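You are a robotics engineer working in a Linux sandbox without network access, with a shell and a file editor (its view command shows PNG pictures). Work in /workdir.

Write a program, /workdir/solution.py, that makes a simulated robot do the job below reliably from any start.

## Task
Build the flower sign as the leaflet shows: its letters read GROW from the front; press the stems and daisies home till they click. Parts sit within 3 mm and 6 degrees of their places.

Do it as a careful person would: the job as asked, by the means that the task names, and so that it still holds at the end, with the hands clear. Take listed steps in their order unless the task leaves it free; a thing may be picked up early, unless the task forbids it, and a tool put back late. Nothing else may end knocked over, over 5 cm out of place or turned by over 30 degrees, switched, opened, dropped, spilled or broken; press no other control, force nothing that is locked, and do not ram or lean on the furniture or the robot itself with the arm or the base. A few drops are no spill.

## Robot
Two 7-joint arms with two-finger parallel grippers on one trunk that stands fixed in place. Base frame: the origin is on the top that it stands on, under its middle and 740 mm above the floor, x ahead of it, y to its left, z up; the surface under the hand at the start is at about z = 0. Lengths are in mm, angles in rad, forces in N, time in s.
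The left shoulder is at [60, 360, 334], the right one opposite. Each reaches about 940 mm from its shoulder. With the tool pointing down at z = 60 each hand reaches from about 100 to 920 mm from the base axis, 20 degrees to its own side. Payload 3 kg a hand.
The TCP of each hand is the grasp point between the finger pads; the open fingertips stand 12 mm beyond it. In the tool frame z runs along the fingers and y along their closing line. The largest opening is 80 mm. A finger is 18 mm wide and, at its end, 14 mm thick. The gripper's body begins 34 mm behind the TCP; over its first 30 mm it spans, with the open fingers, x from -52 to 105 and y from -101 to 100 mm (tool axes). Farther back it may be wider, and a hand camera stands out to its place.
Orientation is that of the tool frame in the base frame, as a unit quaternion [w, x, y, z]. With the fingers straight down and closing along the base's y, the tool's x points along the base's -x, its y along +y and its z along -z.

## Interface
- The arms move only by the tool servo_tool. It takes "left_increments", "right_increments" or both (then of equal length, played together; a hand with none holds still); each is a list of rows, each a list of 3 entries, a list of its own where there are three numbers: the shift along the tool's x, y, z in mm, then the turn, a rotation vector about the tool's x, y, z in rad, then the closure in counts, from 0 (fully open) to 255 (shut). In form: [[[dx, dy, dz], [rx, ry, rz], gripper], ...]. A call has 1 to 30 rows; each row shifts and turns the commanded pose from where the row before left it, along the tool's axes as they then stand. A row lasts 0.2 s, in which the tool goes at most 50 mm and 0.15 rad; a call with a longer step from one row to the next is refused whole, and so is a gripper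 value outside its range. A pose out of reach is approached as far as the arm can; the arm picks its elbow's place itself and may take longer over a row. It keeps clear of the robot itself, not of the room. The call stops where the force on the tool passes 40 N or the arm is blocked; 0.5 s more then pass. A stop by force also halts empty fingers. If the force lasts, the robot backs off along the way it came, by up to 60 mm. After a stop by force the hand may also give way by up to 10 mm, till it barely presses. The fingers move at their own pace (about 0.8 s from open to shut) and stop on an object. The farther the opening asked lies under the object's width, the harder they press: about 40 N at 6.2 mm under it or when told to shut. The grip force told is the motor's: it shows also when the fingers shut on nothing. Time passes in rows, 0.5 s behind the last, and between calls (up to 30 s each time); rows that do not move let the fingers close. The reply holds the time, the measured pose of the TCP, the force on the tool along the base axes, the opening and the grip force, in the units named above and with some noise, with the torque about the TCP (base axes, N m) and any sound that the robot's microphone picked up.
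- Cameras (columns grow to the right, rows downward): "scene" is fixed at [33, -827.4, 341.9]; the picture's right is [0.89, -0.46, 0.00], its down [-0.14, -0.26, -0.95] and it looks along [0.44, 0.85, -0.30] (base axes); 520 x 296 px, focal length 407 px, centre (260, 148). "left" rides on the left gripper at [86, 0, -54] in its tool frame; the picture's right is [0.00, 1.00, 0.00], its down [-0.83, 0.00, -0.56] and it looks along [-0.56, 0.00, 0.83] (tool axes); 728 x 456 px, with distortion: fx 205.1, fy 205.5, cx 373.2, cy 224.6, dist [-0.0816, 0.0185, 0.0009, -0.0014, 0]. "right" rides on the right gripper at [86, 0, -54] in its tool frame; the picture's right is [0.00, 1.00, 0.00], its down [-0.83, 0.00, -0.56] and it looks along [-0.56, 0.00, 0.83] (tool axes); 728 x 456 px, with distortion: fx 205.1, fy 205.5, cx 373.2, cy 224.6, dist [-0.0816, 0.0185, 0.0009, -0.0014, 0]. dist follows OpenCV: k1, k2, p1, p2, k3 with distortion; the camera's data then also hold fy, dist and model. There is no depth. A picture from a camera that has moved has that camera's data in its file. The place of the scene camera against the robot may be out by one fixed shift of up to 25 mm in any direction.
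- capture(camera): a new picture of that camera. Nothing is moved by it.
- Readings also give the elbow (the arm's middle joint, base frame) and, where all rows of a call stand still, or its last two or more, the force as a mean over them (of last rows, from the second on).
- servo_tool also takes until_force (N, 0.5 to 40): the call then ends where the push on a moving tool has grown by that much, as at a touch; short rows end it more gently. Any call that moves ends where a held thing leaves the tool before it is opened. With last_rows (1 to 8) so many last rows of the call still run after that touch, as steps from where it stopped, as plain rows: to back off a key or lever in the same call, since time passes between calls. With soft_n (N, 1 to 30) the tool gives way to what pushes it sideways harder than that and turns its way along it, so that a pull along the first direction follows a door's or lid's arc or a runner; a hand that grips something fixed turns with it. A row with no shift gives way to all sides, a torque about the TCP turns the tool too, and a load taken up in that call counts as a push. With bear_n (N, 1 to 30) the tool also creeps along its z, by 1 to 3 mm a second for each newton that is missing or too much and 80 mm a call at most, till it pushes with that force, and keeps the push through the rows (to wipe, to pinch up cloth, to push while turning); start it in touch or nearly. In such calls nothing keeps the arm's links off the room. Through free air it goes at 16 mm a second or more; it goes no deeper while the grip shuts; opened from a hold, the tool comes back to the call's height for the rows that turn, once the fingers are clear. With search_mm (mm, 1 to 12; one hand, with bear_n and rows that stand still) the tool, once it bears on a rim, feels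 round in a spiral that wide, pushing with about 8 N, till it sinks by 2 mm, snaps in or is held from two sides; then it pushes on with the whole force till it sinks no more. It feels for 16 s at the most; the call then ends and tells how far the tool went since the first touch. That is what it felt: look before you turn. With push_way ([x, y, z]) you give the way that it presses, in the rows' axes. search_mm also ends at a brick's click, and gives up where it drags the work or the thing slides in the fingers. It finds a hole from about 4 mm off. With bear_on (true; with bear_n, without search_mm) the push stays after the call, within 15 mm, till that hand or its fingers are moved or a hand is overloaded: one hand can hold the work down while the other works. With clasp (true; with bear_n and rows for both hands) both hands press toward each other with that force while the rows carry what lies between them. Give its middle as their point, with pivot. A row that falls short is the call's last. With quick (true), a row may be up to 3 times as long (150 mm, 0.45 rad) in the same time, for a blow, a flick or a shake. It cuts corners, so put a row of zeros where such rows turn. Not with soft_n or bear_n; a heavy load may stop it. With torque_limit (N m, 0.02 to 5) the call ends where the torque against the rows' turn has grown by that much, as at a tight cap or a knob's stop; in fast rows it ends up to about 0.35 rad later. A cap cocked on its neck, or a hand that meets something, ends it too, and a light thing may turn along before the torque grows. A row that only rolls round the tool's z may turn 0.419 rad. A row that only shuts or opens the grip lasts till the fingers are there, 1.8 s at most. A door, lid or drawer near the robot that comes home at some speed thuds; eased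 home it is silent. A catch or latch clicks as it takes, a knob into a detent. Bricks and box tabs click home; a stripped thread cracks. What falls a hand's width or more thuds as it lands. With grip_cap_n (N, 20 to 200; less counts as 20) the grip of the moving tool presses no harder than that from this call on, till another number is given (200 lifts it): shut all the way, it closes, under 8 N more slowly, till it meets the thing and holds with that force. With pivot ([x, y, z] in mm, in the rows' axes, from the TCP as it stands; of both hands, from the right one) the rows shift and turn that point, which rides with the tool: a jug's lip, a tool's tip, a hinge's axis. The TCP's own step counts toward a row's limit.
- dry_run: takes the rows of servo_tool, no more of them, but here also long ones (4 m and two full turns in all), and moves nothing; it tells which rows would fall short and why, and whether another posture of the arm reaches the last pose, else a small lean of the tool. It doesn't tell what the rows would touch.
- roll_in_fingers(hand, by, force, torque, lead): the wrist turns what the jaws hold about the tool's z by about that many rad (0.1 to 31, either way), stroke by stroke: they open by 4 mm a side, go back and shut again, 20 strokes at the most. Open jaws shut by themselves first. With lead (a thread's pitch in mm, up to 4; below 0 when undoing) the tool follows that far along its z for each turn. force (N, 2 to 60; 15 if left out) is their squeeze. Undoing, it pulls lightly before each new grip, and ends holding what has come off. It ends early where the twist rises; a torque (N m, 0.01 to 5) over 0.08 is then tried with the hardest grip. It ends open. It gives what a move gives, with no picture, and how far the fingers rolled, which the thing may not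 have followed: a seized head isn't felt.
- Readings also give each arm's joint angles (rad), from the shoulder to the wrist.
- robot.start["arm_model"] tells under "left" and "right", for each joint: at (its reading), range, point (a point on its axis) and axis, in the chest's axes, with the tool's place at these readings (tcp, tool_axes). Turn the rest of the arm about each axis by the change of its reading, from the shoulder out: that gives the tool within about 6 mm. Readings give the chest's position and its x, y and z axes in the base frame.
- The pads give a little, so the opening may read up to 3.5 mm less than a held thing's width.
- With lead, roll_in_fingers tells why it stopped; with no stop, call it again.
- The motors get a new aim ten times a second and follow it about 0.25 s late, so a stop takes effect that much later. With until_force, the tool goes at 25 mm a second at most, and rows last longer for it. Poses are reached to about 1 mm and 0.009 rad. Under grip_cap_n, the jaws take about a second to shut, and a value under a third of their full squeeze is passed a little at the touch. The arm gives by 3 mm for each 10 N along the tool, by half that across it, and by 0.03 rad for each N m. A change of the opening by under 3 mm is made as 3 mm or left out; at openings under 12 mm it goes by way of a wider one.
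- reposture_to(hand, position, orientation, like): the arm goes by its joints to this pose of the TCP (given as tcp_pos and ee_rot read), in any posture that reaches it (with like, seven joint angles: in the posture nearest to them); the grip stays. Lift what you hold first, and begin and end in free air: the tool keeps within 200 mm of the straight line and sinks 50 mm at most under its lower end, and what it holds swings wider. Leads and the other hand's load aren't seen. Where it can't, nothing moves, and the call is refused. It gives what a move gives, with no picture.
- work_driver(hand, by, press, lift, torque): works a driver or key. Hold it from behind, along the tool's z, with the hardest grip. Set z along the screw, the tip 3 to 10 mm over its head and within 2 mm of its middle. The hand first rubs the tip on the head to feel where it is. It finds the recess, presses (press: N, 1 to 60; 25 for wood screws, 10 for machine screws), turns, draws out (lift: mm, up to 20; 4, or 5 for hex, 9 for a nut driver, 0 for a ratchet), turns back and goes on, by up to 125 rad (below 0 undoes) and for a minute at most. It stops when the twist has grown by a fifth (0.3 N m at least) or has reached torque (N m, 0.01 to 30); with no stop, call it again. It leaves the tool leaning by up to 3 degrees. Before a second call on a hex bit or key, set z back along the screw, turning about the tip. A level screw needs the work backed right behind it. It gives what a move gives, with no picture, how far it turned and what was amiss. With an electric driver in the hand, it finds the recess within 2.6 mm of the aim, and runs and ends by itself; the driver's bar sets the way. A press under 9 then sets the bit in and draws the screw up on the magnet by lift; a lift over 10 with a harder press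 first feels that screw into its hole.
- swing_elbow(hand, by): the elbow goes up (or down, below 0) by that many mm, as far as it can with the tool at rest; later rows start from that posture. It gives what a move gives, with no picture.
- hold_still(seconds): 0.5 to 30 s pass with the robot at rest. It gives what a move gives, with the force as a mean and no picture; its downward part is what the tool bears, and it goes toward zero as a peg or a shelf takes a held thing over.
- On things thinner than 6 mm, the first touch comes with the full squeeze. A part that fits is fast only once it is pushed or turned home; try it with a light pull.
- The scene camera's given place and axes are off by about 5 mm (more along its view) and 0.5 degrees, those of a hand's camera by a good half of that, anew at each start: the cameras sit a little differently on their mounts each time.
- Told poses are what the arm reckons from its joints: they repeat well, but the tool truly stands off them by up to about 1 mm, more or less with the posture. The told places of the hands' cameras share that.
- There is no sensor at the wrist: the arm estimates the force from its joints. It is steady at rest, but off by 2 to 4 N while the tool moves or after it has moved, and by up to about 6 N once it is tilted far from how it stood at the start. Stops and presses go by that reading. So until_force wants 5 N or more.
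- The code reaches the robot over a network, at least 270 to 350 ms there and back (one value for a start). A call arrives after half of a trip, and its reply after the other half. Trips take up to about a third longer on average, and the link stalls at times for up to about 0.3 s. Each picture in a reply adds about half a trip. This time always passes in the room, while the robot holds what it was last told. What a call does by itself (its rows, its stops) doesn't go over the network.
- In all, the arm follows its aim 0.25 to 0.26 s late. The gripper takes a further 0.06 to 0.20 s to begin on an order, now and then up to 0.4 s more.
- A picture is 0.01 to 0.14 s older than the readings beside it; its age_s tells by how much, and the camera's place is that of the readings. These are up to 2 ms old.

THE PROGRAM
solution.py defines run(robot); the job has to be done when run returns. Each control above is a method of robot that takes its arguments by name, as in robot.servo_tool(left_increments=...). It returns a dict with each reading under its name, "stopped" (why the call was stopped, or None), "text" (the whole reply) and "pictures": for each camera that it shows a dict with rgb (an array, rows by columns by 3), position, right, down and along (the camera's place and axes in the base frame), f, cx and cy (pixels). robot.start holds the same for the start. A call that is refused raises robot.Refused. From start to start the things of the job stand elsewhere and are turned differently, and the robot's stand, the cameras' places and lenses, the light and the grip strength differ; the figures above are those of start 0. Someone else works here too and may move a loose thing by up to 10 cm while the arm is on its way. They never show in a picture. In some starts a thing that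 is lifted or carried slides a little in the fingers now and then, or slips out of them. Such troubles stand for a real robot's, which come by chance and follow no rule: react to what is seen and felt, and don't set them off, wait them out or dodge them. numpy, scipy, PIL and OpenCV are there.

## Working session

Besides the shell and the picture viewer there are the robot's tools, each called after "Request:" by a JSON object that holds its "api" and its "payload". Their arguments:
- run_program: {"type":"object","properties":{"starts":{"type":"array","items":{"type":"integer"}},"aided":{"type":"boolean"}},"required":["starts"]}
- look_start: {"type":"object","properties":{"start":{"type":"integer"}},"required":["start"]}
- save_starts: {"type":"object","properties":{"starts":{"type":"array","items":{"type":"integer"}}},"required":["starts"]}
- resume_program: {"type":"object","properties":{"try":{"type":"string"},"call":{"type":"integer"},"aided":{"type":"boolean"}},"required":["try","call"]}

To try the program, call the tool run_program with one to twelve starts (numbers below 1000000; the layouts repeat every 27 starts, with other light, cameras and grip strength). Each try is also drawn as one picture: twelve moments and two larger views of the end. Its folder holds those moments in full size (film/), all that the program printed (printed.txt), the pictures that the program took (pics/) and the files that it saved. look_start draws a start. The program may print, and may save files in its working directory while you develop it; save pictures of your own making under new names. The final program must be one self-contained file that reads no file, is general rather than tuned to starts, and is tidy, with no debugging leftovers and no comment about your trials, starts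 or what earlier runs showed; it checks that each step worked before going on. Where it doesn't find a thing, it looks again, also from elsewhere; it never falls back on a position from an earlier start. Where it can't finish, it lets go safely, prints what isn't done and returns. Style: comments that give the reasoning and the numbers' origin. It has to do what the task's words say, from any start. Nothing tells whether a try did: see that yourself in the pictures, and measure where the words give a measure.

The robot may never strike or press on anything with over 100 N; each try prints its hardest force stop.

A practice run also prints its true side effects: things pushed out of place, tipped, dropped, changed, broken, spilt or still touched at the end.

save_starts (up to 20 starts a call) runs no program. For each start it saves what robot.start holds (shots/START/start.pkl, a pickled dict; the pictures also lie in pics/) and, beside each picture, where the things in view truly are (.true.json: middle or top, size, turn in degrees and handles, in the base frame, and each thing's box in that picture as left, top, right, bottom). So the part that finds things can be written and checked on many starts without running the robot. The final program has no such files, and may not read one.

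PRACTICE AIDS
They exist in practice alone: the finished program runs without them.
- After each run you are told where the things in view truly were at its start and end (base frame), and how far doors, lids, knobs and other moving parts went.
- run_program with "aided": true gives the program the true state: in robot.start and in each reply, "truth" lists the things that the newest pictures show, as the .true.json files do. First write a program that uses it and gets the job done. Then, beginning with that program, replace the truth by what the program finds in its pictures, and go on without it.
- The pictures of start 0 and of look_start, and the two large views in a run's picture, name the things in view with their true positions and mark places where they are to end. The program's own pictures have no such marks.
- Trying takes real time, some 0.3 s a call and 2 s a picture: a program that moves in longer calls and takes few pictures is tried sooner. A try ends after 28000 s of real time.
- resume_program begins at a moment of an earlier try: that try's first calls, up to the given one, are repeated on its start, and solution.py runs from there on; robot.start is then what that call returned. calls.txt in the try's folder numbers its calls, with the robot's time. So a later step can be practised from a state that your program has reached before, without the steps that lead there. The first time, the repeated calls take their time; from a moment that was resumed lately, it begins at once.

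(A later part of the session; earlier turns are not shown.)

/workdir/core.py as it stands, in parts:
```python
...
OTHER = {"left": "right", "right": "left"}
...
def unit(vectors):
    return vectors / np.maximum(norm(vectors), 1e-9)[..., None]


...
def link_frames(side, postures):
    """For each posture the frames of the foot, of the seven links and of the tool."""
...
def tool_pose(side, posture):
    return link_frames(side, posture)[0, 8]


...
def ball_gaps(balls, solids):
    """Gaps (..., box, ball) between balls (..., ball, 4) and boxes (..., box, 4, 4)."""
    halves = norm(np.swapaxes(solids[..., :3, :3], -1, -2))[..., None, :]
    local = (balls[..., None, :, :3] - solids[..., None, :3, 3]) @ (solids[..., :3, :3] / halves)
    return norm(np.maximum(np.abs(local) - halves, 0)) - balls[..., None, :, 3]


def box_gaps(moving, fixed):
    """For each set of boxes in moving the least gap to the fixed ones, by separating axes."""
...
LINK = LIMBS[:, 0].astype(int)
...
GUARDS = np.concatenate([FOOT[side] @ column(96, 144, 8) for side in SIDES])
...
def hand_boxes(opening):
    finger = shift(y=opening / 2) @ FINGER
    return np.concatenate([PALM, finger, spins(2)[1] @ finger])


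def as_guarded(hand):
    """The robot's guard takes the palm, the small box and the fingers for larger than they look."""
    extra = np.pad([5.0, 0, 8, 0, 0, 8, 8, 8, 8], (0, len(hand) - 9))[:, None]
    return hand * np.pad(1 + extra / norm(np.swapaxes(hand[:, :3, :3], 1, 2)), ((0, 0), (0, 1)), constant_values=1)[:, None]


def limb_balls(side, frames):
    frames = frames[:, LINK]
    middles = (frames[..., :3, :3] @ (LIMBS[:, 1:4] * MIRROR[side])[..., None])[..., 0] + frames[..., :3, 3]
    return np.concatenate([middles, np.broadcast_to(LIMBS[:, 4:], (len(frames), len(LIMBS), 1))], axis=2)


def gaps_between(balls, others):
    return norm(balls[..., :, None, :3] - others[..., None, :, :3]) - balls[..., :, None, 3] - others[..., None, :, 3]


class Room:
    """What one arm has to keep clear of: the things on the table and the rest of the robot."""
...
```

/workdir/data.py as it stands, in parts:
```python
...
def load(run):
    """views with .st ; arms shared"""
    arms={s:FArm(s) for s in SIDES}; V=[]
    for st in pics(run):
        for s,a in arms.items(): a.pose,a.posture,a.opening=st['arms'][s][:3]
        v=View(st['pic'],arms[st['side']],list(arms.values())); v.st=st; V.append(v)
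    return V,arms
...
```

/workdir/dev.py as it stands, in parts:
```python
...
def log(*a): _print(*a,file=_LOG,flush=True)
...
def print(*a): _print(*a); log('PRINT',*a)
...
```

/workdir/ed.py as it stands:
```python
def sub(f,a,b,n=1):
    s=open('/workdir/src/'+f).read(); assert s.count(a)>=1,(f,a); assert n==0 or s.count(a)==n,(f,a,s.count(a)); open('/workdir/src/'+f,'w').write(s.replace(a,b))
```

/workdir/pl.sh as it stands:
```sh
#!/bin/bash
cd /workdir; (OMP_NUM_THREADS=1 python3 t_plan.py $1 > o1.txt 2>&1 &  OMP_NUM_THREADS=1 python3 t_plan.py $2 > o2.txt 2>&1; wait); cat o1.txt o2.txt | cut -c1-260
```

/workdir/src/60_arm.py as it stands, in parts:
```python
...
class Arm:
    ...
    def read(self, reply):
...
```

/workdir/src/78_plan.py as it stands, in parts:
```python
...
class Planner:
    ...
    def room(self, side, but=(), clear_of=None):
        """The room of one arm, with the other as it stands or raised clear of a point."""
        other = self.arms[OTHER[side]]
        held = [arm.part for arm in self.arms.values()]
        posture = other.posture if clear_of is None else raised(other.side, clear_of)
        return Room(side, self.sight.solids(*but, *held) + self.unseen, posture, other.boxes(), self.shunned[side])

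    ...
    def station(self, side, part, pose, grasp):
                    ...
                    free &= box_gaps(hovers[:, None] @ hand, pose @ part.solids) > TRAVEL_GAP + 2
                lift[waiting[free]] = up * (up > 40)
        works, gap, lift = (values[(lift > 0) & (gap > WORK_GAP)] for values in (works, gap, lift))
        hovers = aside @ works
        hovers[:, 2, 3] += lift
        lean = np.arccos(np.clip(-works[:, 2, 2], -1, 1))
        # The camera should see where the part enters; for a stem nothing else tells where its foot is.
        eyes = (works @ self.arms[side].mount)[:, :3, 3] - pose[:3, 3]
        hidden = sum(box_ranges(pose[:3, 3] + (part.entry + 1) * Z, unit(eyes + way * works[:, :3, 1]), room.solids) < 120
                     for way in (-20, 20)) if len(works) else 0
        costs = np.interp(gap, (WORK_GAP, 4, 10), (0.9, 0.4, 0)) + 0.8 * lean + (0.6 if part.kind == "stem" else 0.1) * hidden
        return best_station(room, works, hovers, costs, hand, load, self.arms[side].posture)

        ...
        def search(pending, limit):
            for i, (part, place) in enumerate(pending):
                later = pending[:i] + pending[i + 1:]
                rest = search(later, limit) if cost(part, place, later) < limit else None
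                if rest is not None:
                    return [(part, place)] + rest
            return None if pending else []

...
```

```bash
cd /workdir; cat src/40_kit.py
```

```text
# --------------------------------------------------------------------------------------------
# The kit, measured from calibrated pictures. Every frame has z up and its origin at the bottom
# middle (of a letter's body, not its tenons). On plinth and letters x runs the way GROW reads.
# --------------------------------------------------------------------------------------------

PLINTH_TOP = 28.0
STEM_FOOT = 13.0  # height of the floor of a stem's hole
STEM_RADIUS, TIP_RADIUS, TIP_LENGTH = 4.0, 3.0, 8.0
TENON = 11.0
LETTER_HEIGHT, LETTER_DEPTH = 75.0, 18.0
POT_HEIGHT = 28.0
HOLDER_TOP, HOLDER_PLATE = 21.0, 8.0  # the heights at which letters and stems stand in their holders

# A grasp: the tool's pose in the part's frame, the part's width there, and how awkward it is.
Grasp = namedtuple("Grasp", "pose width cost")


def grasps_at(point, width, leans, cost=0.0, spin=0.0, short=0.0):
    """Grasps from above that close along y and lean by so many degrees, the camera's side up.

    Where a part lies on the table the TCP stops short of the point, for the fingertips' sake.
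    """
    return [Grasp(shift(*point) @ turn(spin * Z) @ turn(np.radians(lean) * Y) @ DOWN @ shift(z=-short), width, cost)
            for lean in leans]


def grasps_lying(point, width, depth, spins_of_hand=(0.0,)):
    """Grasps for a part that lies on its side, with the point that deep over what it lies on.

    The fingers come square to it or tilted, and their corners (12 mm on, 10 aside) keep 2 mm clear.
    Those that lean toward the part's top are best for standing it up again.
    """
    grasps = []
    for tilt, way, spin in itertools.product((-45, -35, -20, 0, 20, 40), (1, -1), spins_of_hand):
        short = 12 + 10 * np.tan(np.radians(abs(tilt))) - (depth - 2) / np.cos(np.radians(tilt))
        grasps += grasps_at(point, width, [way * (90 + tilt)], 1.2 + tilt / 90 + 0.4 * (way < 0), spin, max(short, 0))
    return grasps


class Thing:
    """Something on the table, with the boxes that hold it and its pose once that is known.

    Its twins are turns that change its looks only in the details; its rests are the ways it can
    stand or lie, each free to be shifted and turned on the table.
    """

    def __init__(self, name, solids, shape, twins=spins(1)):
        self.name, self.solids, self.shape, self.twins = name, solids, shape, twins
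        self.rests = [np.eye(4)]
        self.pose = None
        self.last_pose = None  # while it is lost from sight

    def middle(self):
        return apply(self.last_pose if self.pose is None else self.pose, self.shape.middle)

    def lose(self):
        if self.pose is not None:
            self.last_pose, self.pose = self.pose, None

    def tipped(self, *turns):
        """Rests on the table after these turns, each given in degrees."""
        poses = [turn(np.radians(degrees)) for degrees in turns]
        return [shift(z=-apply(pose, self.shape.triangles)[..., 2].min()) @ pose for pose in poses]


class Part(Thing):
    """A thing to fit. Its seat is its place in the plinth's frame; spins leave it looking the same."""

    def __init__(self, name, kind, solids, shape, seat, grasps, spin_count, entry):
        super().__init__(name, solids, shape)
        self.kind, self.seat, self.grasps, self.spins = kind, seat, grasps, spins(spin_count)
        self.odd_grasps = []  # more grasps, for when it has fallen over
        self.lays = []  # ways to lay it on the table from which it can be stood up
        self.entry = entry  # how far over its seat the part first meets what it goes into or onto
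        self.stem = None  # the stem that it goes onto
        self.clicks = kind in ("stem", "daisy")
        self.fitted = False
        self.inspected = False  # whether it was seen from near and from two sides since it was found

    def is_upright(self):
        return self.pose[2, 2] > np.cos(0.15)

    def levelled(self, pose):
        """A round part that is tipped, spun so that its y axis is level for the fingers."""
        if self.kind == "letter" or abs(pose[2, 2]) > np.cos(0.15):
            return pose
        return pose @ turn(np.arctan2(pose[2, 1], pose[2, 0]) * Z)


# For each letter: its middle on the plinth, its half width, its colour, its tenons' middles and
# half length, and its strokes.
RING = bend(11, 57, 0, 90) + bend(-11, 57, 90, 180) + bend(-11, 18, 180, 270) + bend(11, 18, 270, 360)
LETTERS = {
    "G": (-108.0, 29.0, "green", [0], 10,
          [[(29, 52.6, 13, 52.6)] + RING + [(29, 41.5, 13, 41.5)], [(-0.5, 26.5, -0.5, 41.5), (14, 26.5, 14, 41.5)]]),
    "R": (-40.5, 27.5, "pink", [-19.5, 19.5], 6,
          [[(-27.5, 0, -11.5, 0), (-27.5, 75, -11.5, 75)], [(27.5, 0, 11.4, 0), (15.3, 28, -2.4, 28)],
           [(-13, 75, -13, 59)] + bend(9.8, 57, 90, 0) + bend(9.8, 45, 0, -90) + [(-13, 27, -13, 43)]]),
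    "O": (28.0, 29.0, "yellow", [0], 10, [RING + RING[:1]]),
    "W": (103.0, 37.5, "blue", [-17, 17], 6,
          [np.array(sections) * [way, 1, way, 1] for way in (1, -1)
           for sections in ([(24.7, 0, 9, 0), (37.5, 75, 22, 75)], [(24.7, 0, 9, 0), (9, 52, -9, 52)])])}


def letter(name):
    x, half_width, colour, tenons, half_tenon, strokes = LETTERS[name]
    symmetric = name in "OW"
    # The pads lie on its faces at the top or at a shoulder, or else on its narrow sides, which
    # lets the hand lean the other way and takes a letter that lies flat.
    top, shoulder = (46, (29, 0, 65)) if name == "W" else (66, (19, 0, 60))
    facings, grasps = np.array([0] if symmetric else [0, np.pi]), []
    for spin in facings:
        grasps += grasps_at((0, 0, top), LETTER_DEPTH, (0, 12, -12, 24, -24, 35, -35, 45, 55), 0.0, spin)
        grasps += grasps_at(apply(turn(spin * Z), shoulder), LETTER_DEPTH, (0, 15, 30, 45, 60, 75, 90), 0.4, spin)
        grasps += grasps_at(apply(turn((spin + np.pi) * Z), shoulder), LETTER_DEPTH, (0, -15, -30, -45), 0.4, spin)
        if name != "W":
            grasps += grasps_at((0, 0, 50), 2 * half_width, (0, 15, -15, 30, -30, 45, 55), 0.8, spin + np.pi / 2)
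    shape = Shape(*[stroke(sections, colour) for sections in strokes],
                  *[block(t - half_tenon, t + half_tenon, -4.5, 4.5, -TENON, 0, "wood") for t in tenons], angular=True)
    solids = boxes((-half_width, half_width, -9, 9, -TENON, LETTER_HEIGHT))
    part = Part(name, "letter", solids, shape, shift(x, 0, PLINTH_TOP), grasps, 2 if symmetric else 1, TENON)
    part.twins = spins(1 if symmetric else 2)
    part.lays = part.tipped(90 * X, -90 * X)
    part.rests = [shift(z=HOLDER_TOP)] + part.lays + part.tipped(90 * Y, -90 * Y, 180 * X)
    for z in {"R": (6, 42, 56), "W": (12, 27, 42, 54)}.get(name, (20, 32, 44, 56)):  # where both sides bear on the pads
        width = 53 + z / 3 if name == "W" else 2 * half_width
        part.odd_grasps += grasps_lying((0, 0, z), width, LETTER_DEPTH / 2, facings + np.pi / 2)
    return part


def stem(name, x, length):
    # 20 mm under the top the pads are on the green part, and the palm is 14 mm over the tip.
    grasps = grasps_at((0, 0, length - 20), 2 * STEM_RADIUS, range(-30, 61, 15))
    neck = length - TIP_LENGTH
    profile = [(STEM_RADIUS - 0.7, 0), (STEM_RADIUS, 0.7), (STEM_RADIUS, neck),
               (TIP_RADIUS, neck), (TIP_RADIUS, length - 0.7), (TIP_RADIUS - 0.7, length)]
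    shape = Shape(lathe(profile, *["leaf"] * 4, *["wood"] * 3, sides=16))
    part = Part(name, "stem", boxes((-4, 4, -4, 4, 0, length)), shape, shift(x, 0, STEM_FOOT), grasps, 24,
                PLINTH_TOP - STEM_FOOT)
    part.length = length
    part.lays = part.tipped(90 * X)
    part.rests = [shift(z=HOLDER_PLATE)] + part.lays
    for z in np.linspace(length - 20, 20, 4):
        part.odd_grasps += grasps_lying((0, 0, z), 2 * STEM_RADIUS, STEM_RADIUS)
    return part


def pot(name, on):
    # Only a hand that leans well over gets past the stem on the way down.
    grasps = grasps_at((0, 0, 25), 35.0, (-30, -15, 0, 15, 30)) + grasps_at((0, 0, 24), 35.0, (38, 45, 52, 60, 68, 76), short=6)
    shape = Shape(lathe([(11.5, 0), (15.3, 19), (17.2, 19), (17.5, POT_HEIGHT), (15, POT_HEIGHT), (5, POT_HEIGHT)],
                        "clay", "clay", "clay", "clay", "clay", "dark", "dark"))
    part = Part(name, "pot", boxes((-17, 17, -17, 17, 0, POT_HEIGHT)), shape, shift(on.seat[0, 3], 0, PLINTH_TOP), grasps,
                48, STEM_FOOT + on.length - PLINTH_TOP)
    part.stem, part.lays = on, part.tipped(78 * X)
    part.rests += part.lays + part.tipped(180 * X)
    part.odd_grasps = grasps_lying((0, 0, 23), 35.0, 12) + grasps_at((0, 0, 14), 35.0, (128, 140, 180, -150), 1.5, short=6)
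    return part


def daisy(colour, on):
    grasps = grasps_at((0, 0, 15), 46.0, (0,)) + grasps_at((0, 0, 17), 46.0, (-24, -15, 15, 30, 45, 52))
    petal = lathe([(1.8, 4), (3.9, 10), (4.9, 15), (3.8, 19.9), (0.9, 23.4)], colour, sides=8)
    petal = moved(shift(z=14.1) @ np.diag([1, 1, 0.9, 1]) @ turn(np.pi / 2 * Y), petal)
    shape = Shape(lathe([(6.3, 0), (6.3, 11)], "leaf", sides=12), lathe([(6.1, 16.6), (4.9, 17.8), (2.4, 18.6)], "amber", sides=16),
                  *[moved(spin, petal) for spin in spins(10)])
    part = Part(colour + " daisy", "daisy", boxes((-22, 22, -22, 22, 9.5, 18.5), (-6.3, 6.3, -6.3, 6.3, 0, 9.5)), shape,
                on.seat @ shift(z=on.length - TIP_LENGTH), grasps, 40, TIP_LENGTH)
    part.stem, part.twins = on, spins(30)[:3]
    part.rests += part.tipped(38 * X, 180 * X)
    # One that lies on its face is taken by its cup, and let go on its rim so that it tips back onto the cup.
    part.lays = [shift(z=up) @ lay for up in (0, 12, 24) for lay in part.tipped(38 * X, 55 * X, 70 * X)]
    part.odd_grasps = grasps_at((0, 0, 15), 46.0, (-60, -45, -30, 60, 75, 90), 1.0, short=4)
    for lean in (130, 145, 160, 180, -160, -148):
        part.odd_grasps += grasps_at((0, 0, 3), 12.6, [lean], 1.5, short=12 + (10 * abs(np.sin(np.radians(lean))) - 6) / -np.cos(np.radians(lean)))
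    return part


def plinth():
    top = PLINTH_TOP
    slots = [block(x + t - half - 0.5, x + t + half + 0.5, -4.85, 4.85, top, top + 0.02, "dark")
             for x, _, _, tenons, half, _ in LETTERS.values() for t in tenons]
    holes = [moved(shift(x), lathe([(4.3, top), (4.3, top + 0.02)], "dark", sides=16)) for x in (-175, 175)]
    span = (-205, 205, -45, 45, 0, top)
    return Thing("plinth", boxes(span), Shape(block(*span, "wood"), *slots, *holes, angular=True), spins(2))


def letter_holder():
    """A board with two grooves for the tenons."""
    span = (-90, 90, -55, 55, 0, HOLDER_TOP)
    grooves = [block(-88, 88, y - 5.3, y + 5.3, HOLDER_TOP, HOLDER_TOP + 0.02, "dark") for y in (-35, 35)]
    return Thing("letter holder", boxes(span), Shape(block(*span, "wood"), *grooves, angular=True))


def flower_holder():
    """A plate with a bar that has holes for the stems, and two pegs."""
    spans = [(-75, 75, -55, 25, 0, HOLDER_PLATE), (-75, 75, 25, 55, 0, 28),
             (-44.5, -39.5, -30.5, -25.5, 8, 28), (39.5, 44.5, -30.5, -25.5, 8, 28)]
    holes = [moved(shift(x, 40), lathe([(4.8, 28), (4.8, 28.02)], "dark", sides=16)) for x in (-40, 40)]
    return Thing("flower holder", boxes(*spans), Shape(*[block(*span, "wood") for span in spans], *holes, angular=True), spins(2))


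def leaflet():
    """Its board rises at 60 degrees to 265 mm; its stand is 40 mm deep behind that."""
    board = shift(y=-97) @ turn(np.radians(60) * X)
    solids = np.concatenate([board @ boxes((-210, 210, 0, 306, -30, 0)), boxes((-210, 210, 56, 97, 0, 265))])
    return Thing("leaflet", solids, Shape(moved(board, block(-210, 210, 0, 306, -2, 0, "white"))))


class Kit:
    def __init__(self):
        self.plinth, self.leaflet = plinth(), leaflet()
        self.letter_holder, self.flower_holder = letter_holder(), flower_holder()
        self.letters = [letter(name) for name in LETTERS]
        self.stems = [stem("long stem", -175.0, 133.0), stem("short stem", 175.0, 98.0)]
        self.pots = [pot("pot for the long stem", self.stems[0]), pot("pot for the short stem", self.stems[1])]
        self.daisies = [daisy("white", self.stems[0]), daisy("purple", self.stems[1])]
        self.steps = [self.letters, self.stems, self.pots, self.daisies]  # in the leaflet's order
        self.parts = sum(self.steps, [])
        self.things = [self.plinth, self.letter_holder, self.flower_holder, self.leaflet] + self.parts

    @functools.cache
    def sign_with(self, parts):
        """The plinth and these parts in it as one shape."""
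        borne = [moved(part.seat, body) for part in parts for body in part.shape.lofts]
        return Shape(*self.plinth.shape.lofts, *borne, angular=True)

    def solids(self, but=()):
        return [thing.pose @ thing.solids for thing in self.things if thing.pose is not None and thing not in but]
```

```bash
cd /workdir; python3 - <<'E'
from ed import sub
sub('78_plan.py',"unit(eyes + way * works[:, :3, 1]), room.solids) < 120","unit(eyes + way * works[:, :3, 1]), room.things) < 120")
E
cat ed.py; grep -n "room.things) <" src/78_plan.py; time ./pl.sh 19,22 23,8
```

```text
def sub(f,a,b,n=1):
    s=open('/workdir/src/'+f).read(); assert s.count(a)>=1,(f,a); assert n==0 or s.count(a)==n,(f,a,s.count(a)); open('/workdir/src/'+f,'w').write(s.replace(a,b))
106:        hidden = sum(box_ranges(pose[:3, 3] + (part.entry + 1) * Z, unit(eyes + way * works[:, :3, 1]), room.things) < 120
19 G r12 1.1 | R r35 2.3 | O l12 0.9 | W l0 0.5 | pl r15 1.0 | ps l-15 1.0 | w r0 1.5 | p l0 0.8 11s ['flower holder', 'long stem', 'short stem']
Traceback (most recent call last):
  File "/workdir/t_plan.py", line 23, in <module>
    take=P.take(part)
  File "<string>", line 1728, in take
  File "<string>", line 1652, in options
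TypeError: 'NoneType' object is not subscriptable
23 G r0 0.5 | W l0 1.1 | R r0 0.5 | O r12 1.0 | l r30 1.4 | s l0 0.4 | pl l0 4.3 RELAY | pl r45 3.3 | ps l45 2.4 | w r0 1.1 | p l-15 1.9 30s 
8 R lw-15 2.9 | O l30@ 2.3 | G l15@ 3.7 | W l0 0.5 | l r30 1.3 | s r30 1.0 | pl r45 2.6 | ps r45 1.7 | w r30 2.2 | p r15 1.5 31s 
real	1m2.075s
user	1m22.393s
sys	0m1.107s
```

```bash
cd /workdir; ls runs | tail -30; cat lg.sh lf.sh lq.sh
```

```text
022_start29
023_start55
023_start60
024_start27
024_start55
024_start57
024_start58
024_start60
024_start61
024_start69
024_start71
024_start72
024_start74
024_start77
024_start78
025_start0
026_start0
027_start0
028_start100
028_start103
028_start104
028_start106
028_start82
028_start86
028_start88
028_start89
028_start90
028_start93
028_start94
028_start95
#!/bin/bash
# usage: lg.sh run [sed range] ; compact log
sed 's/ q \[[^]]*\]//; s/_increments//; s/until_force/uf/; s/{.every row is in reach.: ..}/ok/' /workdir/runs/$1/log.txt | sed -n "${2:-1,\$}p" | cut -c1-${3:-200}
#!/bin/bash
# usage: lf.sh run 'start regex' nlines [occurrence] [width]
a=$(grep -n "$2" /workdir/runs/$1/log.txt | sed -n "${4:-1}p" | cut -d: -f1)
sed -n "$a,$((a+$3))p" /workdir/runs/$1/log.txt | sed "s/reposture_to {'hand': '\(.\)[a-z]*'} REFUSED.*/REF \1/; s/{'hand': '\(.\)[a-z]*'}/\1/; s/_increments//; s/until_force/uf/; s/ q \[[^]]*\]//; s/'stopped': .stopped in row [0-9]* ([a-z]* hand): the force on the tool changed[^}]*measured one./STOP/; s/'stopped': .stopped in row [0-9]* ([a-z]* hand): the force on the tool changed.*readings[^\"]*\"/STOP/; s/^ *//; s/  */ /g" | grep -v "dry . {'every\|^here" | cut -c1-${5:-170}
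#!/bin/bash
# usage: lq.sh run from to : log between call numbers, with joints
a=$(grep -n "^  #$2 " /workdir/runs/$1/log.txt | head -1 | cut -d: -f1); b=$(grep -n "^  #$3 " /workdir/runs/$1/log.txt | head -1 | cut -d: -f1)
sed -n "$a,${b:-\$}p" /workdir/runs/$1/log.txt | sed "s/reposture_to {'hand': '\(.\)[a-z]*'} REFUSED.*/REF \1/; s/{'hand': '\(.\)[a-z]*'}/\1/; s/_increments//; s/until_force/uf/; s/{.every row is in reach.: ..}/ok/" | cut -c1-${4:-230}
```

```bash
cd /workdir; cat mklay.py truthkit.py; python3 mklay.py; ./lg.sh 028_start88 | grep -n "TAKE\|PRINT\|ORDER" | cut -c1-170 | tail -50
```

```text
# full layouts from the survey views of dev runs
import pickle,glob,re,json
L={}
for run in sorted(glob.glob('runs/02[0-9]_*')+glob.glob('runs/0[3-9][0-9]_*')):
    s=int(run.split('start')[1]); 
    fs=sorted(glob.glob(run+'/view00[0-5].pkl'))
    if len(fs)<6: continue
    T={}
    for f in fs:
        for t in pickle.load(open(f,'rb'))['truth'] or []:
            if not any(k[0]==t['name'] and (t['name'] not in ('little pot','daisy head') or max(abs(a-b) for a,b in zip(k[1],t['centre']))<5) for k in T): T[t['name'],tuple(t['centre'])]=t
    if len(T)>len(L.get(s%27,[])): L[s%27]=list(T.values())
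pickle.dump(L,open('layouts.pkl','wb')); print({k:len(v) for k,v in sorted(L.items())})
print(L[0][8])
import json, pickle
def layout_truth(s):
    L=pickle.load(open('/workdir/layouts.pkl','rb'))
    if s%27 in L: return L[s%27]
    T={}
    for c in ['scene','left','right']:
        for t in json.load(open(f'/workdir/shots/{s}/pics/000_{c}.true.json'))['things']:
            T[(t['name'],tuple(t['centre']))]=t
    return list(T.values())
def set_truth(kit,things,fill=True):
    g=lambda n:[t for t in things if t['name']==n]
    def P(t,dz=0): return on_table(t['centre'][0],t['centre'][1],np.radians(t['yaw']),t['foot_top_z'][0]+dz)
    for th,n in ((kit.plinth,'sign plinth'),(kit.letter_holder,'letter holder'),(kit.flower_holder,'flower holder'),(kit.leaflet,'leaflet'),(kit.stems[0],'long stem'),(kit.stems[1],'short stem')):
        if g(n): th.pose=P(g(n)[0])
    for th,n in zip(kit.letters,('gee','ar','oh','double-u')):
        if g(n+' letter'): th.pose=P(g(n+' letter')[0]); th.pose[2,3]=g(n+' letter')[0]['centre'][2]-32
    for ths,n in ((kit.pots,'little pot'),(kit.daisies,'daisy head')):
        for th,t in zip(ths,g(n)):
            th.pose=P(t); th.pose[2,3]=0
            if t['tilt']>5: th.pose=th.pose@th.tipped(38*X)[0]
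    if fill:
        if kit.letter_holder.pose is None: kit.letter_holder.pose=kit.letters[1].pose@shift(-47,35,-21)
        if kit.letters[2].pose is None: kit.letters[2].pose=kit.letter_holder.pose@shift(-47,-35,21)
        if kit.flower_holder.pose is None and kit.stems[0].pose is not None: kit.flower_holder.pose=kit.stems[0].pose@shift(-40,-40,-8)
        if kit.stems[0].pose is None and kit.flower_holder.pose is not None:
            kit.stems[0].pose=kit.flower_holder.pose@shift(40,40,8); kit.stems[1].pose=kit.flower_holder.pose@shift(-40,40,8)
{0: 15, 1: 15, 2: 15, 3: 15, 4: 14, 5: 15, 6: 14, 7: 15, 8: 14, 9: 15, 12: 14, 13: 15, 14: 15, 15: 14, 17: 15, 18: 14, 19: 15, 20: 14, 22: 14, 23: 16, 24: 16, 25: 14}
{'name': 'daisy head', 'centre': [317.0, -392.0, 9.0], 'size': [46.0, 46.0, 17.0], 'yaw': 162.0, 'tilt': 0, 'foot_top_z': [0.0, 17.0]}
174:=== TAKE R l60@ cost 3.9  real 684
221:=== TAKE G l0 cost 1.9  real 800
285:ORDER ['short stem', 'long stem'] 1s
286:=== TAKE short stem l-15 cost 1.0  real 955
391:=== TAKE long stem l0 cost 0.3  real 1173
448:ORDER ['pot for the short stem', 'pot for the long stem'] 2s
449:=== TAKE pot for the short stem l45 cost 2.2  real 1261
496:=== TAKE pot for the long stem r45 cost 2.1  real 1360
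561:ORDER ['purple daisy', 'white daisy'] 9s
562:=== TAKE purple daisy r0 cost 1.2  real 1498
606:=== TAKE white daisy l-24 cost 7.1  real 1585
620:PRINT Setback: the left hand ended 18 mm from its aim (with no stop)
621:ORDER ['white daisy'] 3s
622:=== TAKE white daisy l-24 cost 7.5  real 1616
639:PRINT Setback: the left hand ended 23 mm from its aim (with no stop)
640:ORDER ['white daisy'] 3s
641:=== TAKE white daisy l-24 cost 8.1  real 1656
651:PRINT Setback: the left arm does not get down there with the white daisy
652:ORDER ['white daisy'] 3s
653:=== TAKE white daisy l-24 cost 8.4  real 1681
662:PRINT Setback: the left arm does not get down there with the white daisy
663:ORDER ['white daisy'] 5s
664:=== TAKE white daisy r52 cost 9.0  real 1703
679:PRINT Setback: the right arm does not get down there with the white daisy
680:ORDER ['white daisy'] 5s
681:=== TAKE white daisy l-24 cost 9.6  real 1743
697:PRINT Setback: the left hand ended 26 mm from its aim (with no stop)
698:ORDER ['white daisy'] 3s
699:=== TAKE white daisy l-24 cost 9.0  real 1781
707:PRINT Setback: the left arm does not get down there with the white daisy
708:ORDER ['white daisy'] 3s
709:=== TAKE white daisy l-24 cost 9.0  real 1799
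719:PRINT Setback: the left arm does not get down there with the white daisy
720:ORDER ['white daisy'] 3s
721:=== TAKE white daisy l-24 cost 9.4  real 1824
732:PRINT Setback: the left arm does not get down there with the white daisy
733:ORDER ['white daisy'] 3s
734:=== TAKE white daisy l52 cost 9.5  real 1848
744:PRINT Setback: the left arm does not get down there with the white daisy
745:ORDER ['white daisy'] 3s
746:=== TAKE white daisy l-24 cost 10.2  real 1869
761:PRINT Setback: the left arm does not get down there with the white daisy
762:ORDER ['white daisy'] 5s
763:=== TAKE white daisy l45 cost 9.6  real 1902
772:PRINT Setback: the left arm does not get down there with the white daisy
773:ORDER ['white daisy'] 4s
774:=== TAKE white daisy r-24 cost 10.3  real 1924
792:PRINT Setback: the right arm does not get down there with the white daisy
793:PRINT Giving up: there were too many setbacks
801:PRINT Not in place: white daisy
```

```bash
cd /workdir; sed -n 606,800p runs/028_start88/log.txt | grep -v "repos\|view0" | sed "s/_increments//; s/until_force/uf/; s/{.every row is in reach.: ..}/ok/" | cut -c1-330 | head -90
```

```text
=== TAKE white daisy l-24 cost 7.1  real 1585
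   station 6.6 opening +9 [ 1.28  0.56  0.14  2.1   0.87  0.32 -1.71]
  #434 877.6 servo {'left': 1} [ 161.8 -233.3   61.6] F [ 0.4  0.  -0.3] w 55.1 0.1 q [ 1.22  0.57  0.19  2.11  0.82  0.3  -1.67]  
   refit white daisy m 0.57 n 101 moved [ 1.5  1.6 -0. ] err [1.1 1.3 0.2] tilt 0.5/0
  #437 dry l ok
  #438 882.8 servo {'left': 3, 'uf': 12} [ 145.  -254.7   42.9] F [ 0.4 -0.3 -0.5] w 55.1 0.0 q [ 1.26  0.65  0.19  2.03  0.79  0.28 -1.62]  
   refit white daisy m 0.52 n 95 moved [0.2 0.2 0. ] err [1.3 1.5 0.2] tilt 0.7/0
  #441 885.9 servo {'left': 2, 'uf': 12} [ 144.  -254.9   35. ] F [-0.5 -0.6 -1.3] w 55.1 0.0 q [ 1.25  0.67  0.2   2.02  0.79  0.27 -1.63]  {'left hand out of reach, approached as far as the arm can': "row 1 (row 1: the arm would meet the robot's body; short by 6.0 mm and 0.0 rad)"}
PRINT Setback: the left hand ended 18 mm from its aim (with no stop)
ORDER ['white daisy'] 3s
=== TAKE white daisy l-24 cost 7.5  real 1616
   station 7.1 opening +9 [ 1.71  0.59 -0.32  2.06  1.18  0.51 -1.87]
  #442 893.9 servo {'left': 6} [ 162.1 -233.7   61.8] F [ 0.6 -0.7 -1.1] w 55.1 0.1 q [ 1.42  0.56 -0.01  2.08  0.99  0.38 -1.78]  
   refit white daisy m 0.57 n 98 moved [-0.1  0.1 -0. ] err [1.2 1.6 0.2] tilt 0.8/0
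  #452 dry l ok
  #453 917.0 servo {'left': 4, 'uf': 12} [ 144.2 -254.6   41.6] F [0.6 0.  0.2] w 55.1 0.0 q [ 1.75  0.68 -0.33  1.98  1.22  0.51 -1.85]  
   refit white daisy m 0.52 n 97 moved [-0.2 -0.8 -0. ] err [1.  0.8 0.1] tilt 0.8/0
  #456 920.1 servo {'left': 2, 'uf': 12} [ 144.3 -254.4   40.3] F [-0.1  0.6  0.1] w 55.1 0.1 q [ 1.75  0.68 -0.33  1.98  1.23  0.51 -1.85]  {'left hand out of reach, approached as far as the arm can': "row 1 (row 1: the arm would meet the robot's body; short by 11.0 mm and 0.0 rad)"}
PRINT Setback: the left hand ended 23 mm from its aim (with no stop)
ORDER ['white daisy'] 3s
=== TAKE white daisy l-24 cost 8.1  real 1656
   station 7.7 opening +9 [ 0.76  0.68  0.58  2.09  0.12  0.38 -1.48]
  #457 927.4 servo {'left': 5} [ 162.8 -233.    62.6] F [ 0.3  0.2 -1.6] w 55.1 0.1 q [ 1.76  0.6  -0.37  2.06  1.21  0.53 -1.88]  
   refit white daisy m 0.55 n 99 moved [-0.  -0.4 -0. ] err [0.9 0.4 0.1] tilt 0.7/0
  #464 dry l {'left hand would fall short': "row 3 (row 3: the arm would meet the robot's body; short by 6.0 mm and 0.0 rad; no clear posture reaches the last pose from here; it does with the tool turned by [-0.209, -0.122, 0.105] rad about the base axes)"}
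PRINT Setback: the left arm does not get down there with the white daisy
ORDER ['white daisy'] 3s
=== TAKE white daisy l-24 cost 8.4  real 1681
   station 8.0 opening +9 [ 0.42  0.9   0.84  2.09 -1.21  0.3   0.14]
  #465 945.0 servo {'left': 2} [ 161.8 -232.4   62.2] F [ 0.3 -0.3 -0.5] w 55.1 0.0 q [ 0.75  0.68  0.59  2.1   0.11  0.38 -1.46]  
   refit white daisy m 0.55 n 107 moved [-0.4  1.  -0. ] err [0.6 1.4 0.1] tilt 0.8/0
  #471 dry l {'left hand would fall short': "row 2 (row 2: the arm would meet the robot's body; short by 5.0 mm and 0.0 rad; no clear posture reaches the last pose from here; it does with the tool turned by [0.087, 0.227, -0.105] rad about the base axes)"}
PRINT Setback: the left arm does not get down there with the white daisy
ORDER ['white daisy'] 5s
=== TAKE white daisy r52 cost 9.0  real 1703
   station 8.2 opening +9 [ 0.06  0.33  0.96  2.84 -0.62  1.13  0.2 ]
  #472 964.1 servo {'left': 2} [ 162.  -233.8   61.7] F [ 0.6  0.3 -1.1] w 55.1 0.1 q [ 0.44  0.88  0.81  2.1  -1.19  0.28  0.14]  
  #481 984.3 servo {'right': 1} [ 162.2 -232.1   61.3] F [ 2.1 -1.5  0.2] w 54.0 0.1 q [ 0.05  0.33  0.96  2.84 -0.62  1.13  0.2 ]  
   refit white daisy m 0.62 n 109 moved [-0.7 -1.1  0. ] err [-0.1  0.4  0.1] tilt 0.8/0
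  #484 dry r {'right hand would fall short': "row 3 (row 3: the arm would meet the robot's body; short by 5.0 mm and 0.0 rad; another posture of the arm reaches the last pose)"}
PRINT Setback: the right arm does not get down there with the white daisy
ORDER ['white daisy'] 5s
=== TAKE white daisy l-24 cost 9.6  real 1743
   station 9.2 opening +9 [ 0.5   0.82  0.78  2.13 -0.64  0.26 -0.61]
  #485 997.7 servo {'right': 2} [ 162.2 -232.1   61.3] F [ 2.1 -1.5  0.2] w 54.0 0.0 q [ 0.05  0.33  0.96  2.84 -0.62  1.13  0.2 ]  
   refit white daisy m 0.58 n 103 moved [ 1.3  0.8 -0. ] err [1.2 1.1 0.1] tilt 0.9/0
  #494 dry l ok
  #495 1018.2 servo {'left': 3, 'uf': 12} [ 144.6 -254.1   42.5] F [0.5 0.5 0.6] w 55.1 0.1 q [ 0.62  0.87  0.71  2.05 -0.62  0.25 -0.6 ]  
   refit white daisy m 0.54 n 95 moved [0.1 0.1 0. ] err [1.2 1.2 0.1] tilt 0.9/0
  #498 1021.3 servo {'left': 2, 'uf': 12} [ 144.4 -254.1   42.6] F [0.5 0.6 0.7] w 55.1 0.0 q [ 0.62  0.87  0.71  2.05 -0.61  0.25 -0.6 ]  {'left hand out of reach, approached as far as the arm can': "row 1 (row 1: the arm would meet the robot's body; short by 13.0 mm and 0.0 rad)"}
PRINT Setback: the left hand ended 26 mm from its aim (with no stop)
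ORDER ['white daisy'] 3s
=== TAKE white daisy l-24 cost 9.0  real 1781
   station 8.5 opening +9 [ 1.16  0.58  0.22  2.25  0.   -0.06 -0.33]
  #499 1029.2 servo {'left': 5} [ 161.5 -234.4   61.4] F [ 1.  -0.6 -1.9] w 55.1 0.0 q [ 0.52  0.81  0.76  2.13 -0.6   0.26 -0.64]  
   refit white daisy m 0.61 n 99 moved [-0.9  0.2 -0. ] err [0.3 1.4 0.1] tilt 0.7/0
  #504 dry l {'left hand would fall short': "row 3 (row 3: the arm would meet the robot's body; short by 6.0 mm and 0.0 rad; no clear posture reaches the last pose from here; it does with the tool turned by [0.017, 0.244, -0.105] rad about the base axes)"}
PRINT Setback: the left arm does not get down there with the white daisy
ORDER ['white daisy'] 3s
=== TAKE white daisy l-24 cost 9.0  real 1799
   station 8.6 opening +9 [ 1.92  0.74 -0.65  1.92  1.12  0.95 -2.33]
  #505 1042.7 servo {'left': 2} [ 163.  -231.9   62.1] F [-1.3  1.  -1.1] w 55.1 0.2 q [ 1.15  0.58  0.22  2.25 -0.06 -0.07 -0.28]  
   refit white daisy m 0.50 n 102 moved [ 1.3 -0.9 -0. ] err [1.6 0.4 0.1] tilt 0.6/0
  #512 dry l {'left hand would fall short': "row 2 (row 2: the arm would meet the robot's body; short by 5.0 mm and 0.0 rad; no clear posture reaches the last pose from here; it does with the tool turned by [-0.227, -0.052, 0.105] rad about the base axes)"}
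PRINT Setback: the left arm does not get down there with the white daisy
ORDER ['white daisy'] 3s
=== TAKE white daisy l-24 cost 9.4  real 1824
   station 9.0 opening +9 [-1.16 -0.73  2.46  1.98  1.26  0.85 -2.15]
  #513 1062.8 servo {'left': 2} [ 160.3 -231.8   61.4] F [-0.4 -0.6 -1.2] w 55.1 0.1 q [ 1.85  0.7  -0.56  1.93  1.06  0.9  -2.3 ]  
   refit white daisy m 0.57 n 105 moved [-0.3  0.4 -0. ] err [1.3 0.8 0.1] tilt 0.7/0
  #521 dry l {'left hand would fall short': "row 2 (row 2: the arm would meet the robot's body; short by 5.0 mm and 0.0 rad; no clear posture reaches the last pose from here; it does with the tool turned by [-0.209, -0.122, 0.105] rad about the base axes)"}
PRINT Setback: the left arm does not get down there with the white daisy
ORDER ['white daisy'] 3s
=== TAKE white daisy l52 cost 9.5  real 1848
   station 8.7 opening +9 [ 1.88  0.62 -0.47  2.14  2.6   0.56  0.58]
  #522 1083.9 servo {'left': 2} [ 163.3 -233.4   61.9] F [-0.4 -1.1 -0.8] w 55.1 0.1 q [-1.13 -0.74  2.43  1.98  1.28  0.87 -2.15]  
   refit white daisy m 0.60 n 113 moved [-1.3 -0.5  0. ] err [-0.   0.3  0.1] tilt 0.6/0
  #529 dry l {'left hand would fall short': "row 3 (row 3: the arm would meet the robot's body; short by 5.0 mm and 0.0 rad; another posture of the arm reaches the last pose)"}
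PRINT Setback: the left arm does not get down there with the white daisy
ORDER ['white daisy'] 3s
=== TAKE white daisy l-24 cost 10.2  real 1869
   station 9.8 opening +9 [-2.6  -0.8  -2.44  2.12 -1.02  0.18  0.05]
  #530 1105.8 servo {'left': 2} [ 163.3 -232.7   62.1] F [ 0.   0.5 -1.1] w 55.1 0.1 q [ 1.82  0.6  -0.41  2.13  2.6   0.54  0.55]  
   way 8 stops 5s
   refit white daisy m 0.56 n 107 moved [ 0.3  0.9 -0. ] err [0.3 1.3 0.1] tilt 0.7/0
  #541 dry l {'left hand would fall short': "row 2 (row 2: the arm would meet the robot's body; short by 5.0 mm and 0.0 rad; no clear posture reaches the last pose from here; it does with the tool turned by [-0.244, -0.087, 0.07] rad about the base axes)"}
PRINT Setback: the left arm does not get down there with the white daisy
ORDER ['white daisy'] 5s
=== TAKE white daisy l45 cost 9.6  real 1902
   station 8.9 opening +9 [-2.45 -0.71 -2.45  2.1   1.28  0.26  0.81]
```

```bash
cd /workdir; python3 -c "
import pickle
L=pickle.load(open('layouts.pkl','rb'))
for k in (7,22):
  for t in L[k]: print(k,t['name'],t['centre'],t['yaw'],t['tilt'])
"; ls runs/028_start88 | head -20; cat t44.py
```

```text
7 sign plinth [294.0, 155.0, 14.0] 73.0 0
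7 gee letter [302.0, 469.0, 53.0] 111.0 2
7 ar letter [236.0, 446.0, 53.0] -69.0 0
7 oh letter [202.0, 534.0, 53.0] -69.0 2
7 double-u letter [269.0, 556.0, 53.0] -69.0 0
7 little pot [77.0, -128.0, 14.0] 160.0 0
7 little pot [8.0, 102.0, 14.0] -90.0 0
7 long stem [298.0, -235.0, 75.0] -89.0 0
7 daisy head [143.0, -257.0, 9.0] -49.0 0
7 daisy head [442.0, -181.0, 9.0] -14.0 0
7 letter holder [251.0, 503.0, 11.0] -69.0 0
7 short stem [296.0, -155.0, 57.0] -89.0 0
7 leaflet [538.0, 170.0, 133.0] -85.0 0
7 pencil [600.0, -400.0, 4.0] -50.0 0
7 flower holder [257.0, -195.0, 14.0] -89.0 0
22 sign plinth [301.0, -258.0, 14.0] 90.0 0
22 gee letter [212.0, 49.0, 53.0] 87.0 2
22 ar letter [142.0, 54.0, 53.0] -93.0 0
22 oh letter [147.0, 149.0, 53.0] -93.0 2
22 double-u letter [217.0, 142.0, 53.0] -93.0 0
22 little pot [423.0, -530.0, 14.0] 140.0 0
22 little pot [155.0, -582.0, 14.0] 67.0 0
22 long stem [358.0, -649.0, 75.0] -81.0 0
22 daisy head [159.0, -214.0, 9.0] 143.0 0
22 short stem [345.0, -570.0, 57.0] -81.0 0
22 daisy head [321.0, -679.0, 17.0] 94.0 0
22 masking tape [600.0, 340.0, 13.0] -90.0 0
22 leaflet [522.0, -175.0, 133.0] -82.0 0
22 flower holder [312.0, -616.0, 14.0] -81.0 0
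calls.txt
film
film.png
log.txt
pics
printed.txt
solution.py
start.pkl
view000.pkl
view001.pkl
view002.pkl
view003.pkl
view004.pkl
view005.pkl
view006.pkl
view007.pkl
view008.pkl
view009.pkl
view010.pkl
view011.pkl
from t_plan import *
def why(P,part,pose,grasps):
  for side in SIDES:
    for grasp in grasps:
        works = part.levelled(pose) @ part.spins @ grasp.pose; works = works[works[:, 2, 2] < 0.1]
        if not len(works): continue
        room = P.room(side, but=[part], clear_of=pose[:3, 3]); hand=hand_boxes(openings_for(grasp)[-1])
        g=box_gaps(works[:, None] @ as_guarded(hand), GUARDS); h=room.hand_gap(works,hand)
        up=np.min([room.hand_gap(shift(z=u)@works,hand) for u in range(0,200,20)],axis=0)
        ok=(g>SELF_GAP)&(up>WORK_GAP); best=-99; n=0
        if ok.any():
            q,c=postures_for(side,works[ok]); q=q[joint_room(q).min(axis=1)>JOINT_MARGIN]; n=len(q)
            if n: best=room.arm_slack(q[:1500],hand).max()
        st=P.station(side,part,pose,grasp)
        print(side[0],'lean %.0f'%np.degrees(np.arcsin(grasp.pose[2,0])),'guard ok',(g>SELF_GAP).sum(),'best hand gap %.1f, with way up %.1f'%(h[g>SELF_GAP].max(initial=-99),up[g>SELF_GAP].max(initial=-99)),'n',ok.sum(),'postures',n,'slack %.1f'%best,st and round(st.cost,1))
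if __name__=='__main__':
  for s in (15,17):
    P=planner(s); kit=P.kit
    for p in kit.parts[:8]: p.fitted=True
    print(s,[p.pose[:3,3] for p in kit.daisies],pose_of(P.seat(kit.daisies[0]))[:3,3])
    why(P,kit.daisies[0],kit.daisies[0].pose,kit.daisies[0].grasps)
  P=planner(23); kit=P.kit
  for p in kit.parts[:6]: p.fitted=True
  print(pose_of(P.seat(kit.pots[0]))[:3,3],kit.plinth.pose[:3,3],np.degrees(heading(kit.plinth.pose)),kit.leaflet.pose[:3,3],np.degrees(heading(kit.leaflet.pose)))
  why(P,kit.pots[0],pose_of(P.seat(kit.pots[0])),kit.pots[0].grasps[5:])
```

```bash
cd /workdir; cat > t60.py <<'E'
from t_plan import *
import re
def parts(side,q,oq,opening,oopen=80):
    R=Room(side,[],oq,hand_boxes(oopen),[])
    fr=link_frames(side,q); balls,hand=limb_balls(side,fr),fr[:,8,None]@as_guarded(hand_boxes(opening))
    moving=balls[:,LINK>=2]; out=[]
    def am(g): 
        g=g[0]; i=np.unravel_index(g.argmin(),g.shape); return '%.1f%s'%(g.min(),tuple(int(k) for k in i))
    out=['self '+am(gaps_between(balls[:,LINK<=2],balls[:,LINK>=5])),'arm-other '+am(gaps_between(moving,R.balls)),'hand-own '+am(ball_gaps(balls[:,LINK<=5],hand)),'hand-otherarm '+am(ball_gaps(R.balls,hand))]
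    g=np.array([box_gaps(hand[:,k:k+1],GUARDS)[0] for k in range(hand.shape[1])]); out.append('guard %s'%g.round(1))
    out.append('armguard '+am(ball_gaps(moving,GUARDS)))
    return out
if __name__=='__main__':
  txt=open('runs/028_start88/log.txt').read().split('\n')
  last={}
  for l in txt:
    m=re.search(r"#(\d+) [\d.]+ (servo|repos) \{'(?:hand': ')?(left|right).* w ([\d.]+) .* q \[([^]]*)\]",l)
    if m:
        side=m[3]; q=np.array(m[5].split(),float); last[side]=q
        if 'would meet' in l: print(m[1],side,tool_pose(side,q)[:3,3],last[OTHER[side]],parts(side,q,last[OTHER[side]],float(m[4])),tool_pose(side,q)[:3,:3].T.round(2).tolist())
E
python3 t60.py; cat t37.py | head -60; ls -la guard.pkl
```

```text
441 left [ 145.28 -256.03   35.18] [ 0.8  -0.25  0.04  0.69  0.05  1.6  -0.02] ['self 191.0(12, 2)', 'arm-other 43.4(14, 9)', 'hand-own 46.6(1, 21)', 'hand-otherarm 25.7(2, 0)', 'guard [24.1 29.8 -2.5 40.  40.  15.3 24.9 13.1 26.8]', 'armguard 50.1(10, 23)'] [[0.59, 0.7, -0.4], [0.76, -0.65, 0.0], [-0.26, -0.31, -0.92]]
456 left [ 147.42 -253.3    41.85] [ 0.8  -0.25  0.04  0.69  0.05  1.6  -0.02] ['self 194.4(12, 2)', 'arm-other 24.4(19, 9)', 'hand-own 52.8(1, 21)', 'hand-otherarm 31.0(2, 0)', 'guard [27.3 32.9  0.6 40.  40.  19.  28.5 16.5 29.9]', 'armguard 54.3(10, 23)'] [[0.59, 0.71, -0.4], [0.77, -0.64, -0.0], [-0.26, -0.3, -0.92]]
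498 left [ 141.27 -253.96   41.19] [ 0.79 -0.25  0.04  0.7   0.06  1.6  -0.02] ['self 188.3(12, 2)', 'arm-other 83.6(23, 7)', 'hand-own 42.7(1, 21)', 'hand-otherarm 26.4(2, 0)', 'guard [22.8 28.3 -4.  40.  40.  14.1 22.9 16.1 26.6]', 'armguard 49.3(10, 23)'] [[0.59, 0.7, -0.39], [0.76, -0.65, -0.01], [-0.26, -0.29, -0.92]]
from rp import *
import re
def events(run):
    st=pickle.load(open(f'runs/{run}/start.pkl','rb')); q={s:np.array(st[s+'_joint angles']) for s in SIDES}; w={s:80 for s in SIDES}
    for line in open(f'runs/{run}/log.txt'):
        m=re.match(r"\s+#(\d+) [\d.]+ (repos|servo) \{(.*?)\} .* w ([\d.]+) .* q \[(.*?)\]",line)
        if m:
            s='left' if 'left' in m[3] else 'right'; q[s]=np.array(m[5].split(),float); w[s]=float(m[4])
            yield int(m[1]),s,'blocked' if 'blocked' in line else 'ok',dict(q),dict(w),line
        m=re.match(r"\s+#(\d+) dry (.) (.*fall short.*)",line)
        if m: yield int(m[1]),{'l':'left','r':'right'}[m[2]],'dry',dict(q),dict(w),m[3]
def pairs(s,q,w):
    fr=link_frames(s,q[s]); B=limb_balls(s,fr)[0]; H=fr[0,8]@as_guarded(hand_boxes(w[s]))
    fo=link_frames(OTHER[s],q[OTHER[s]]); Bo=limb_balls(OTHER[s],fo)[0]; Ho=fo[0,8]@as_guarded(hand_boxes(w[OTHER[s]]))
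    out=[]
    def add(n,g,ra,rb):
        i,j=np.unravel_index(np.argmin(g),g.shape); out.append((g[i,j],f'{n} {ra[i]}-{rb[j]}'))
    N=np.array([f'L{l}.{i}' for i,l in enumerate(LINK)]); hn=[f'h{i}' for i in range(9)]
    add('self',gaps_between(B[LINK<=2],B[LINK>=5]),N[LINK<=2],N[LINK>=5])
    add('other',gaps_between(B[LINK>=2],Bo),N[LINK>=2],N)
    add('ownhand',ball_gaps(B[LINK<=5],H),hn,N[LINK<=5])
    add('hand-other',ball_gaps(Bo,H),hn,N)
    add('limb-ohand',ball_gaps(B[LINK>=2],Ho),hn,N[LINK>=2])
    add('limb-mast',ball_gaps(B[LINK>=2],FIXED[1:]),range(20),N[LINK>=2])
    add('limb-guard',ball_gaps(B[LINK>=4],GUARDS),range(20),N[LINK>=4])
    g=box_gaps(H[:,None],GUARDS); out.append((g.min(),f'hand-guard h{g.argmin()}'))
    g=box_gaps(H[:,None],FIXED[1:]); out.append((g.min(),f'hand-mast h{g.argmin()}'))
    return ', '.join('%s %.0f'%(n,g) for g,n in sorted(out)[:3])
if __name__=='__main__':
  for run in sorted(glob.glob('runs/024*')):
    run=run[5:]
    for n,s,kind,q,w,txt in events(run):
        if kind!='ok':
            m=re.search(r"meet ([^;]*); short by ([\d.]+)",txt)
            print(run[9:],n,s[0],kind,m and m.groups(),q[s],tool_pose(s,q[s])[:3,3].round(),pairs(s,q,w))
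-rw-r--r-- 1 agent agent 627939 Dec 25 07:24 guard.pkl
```

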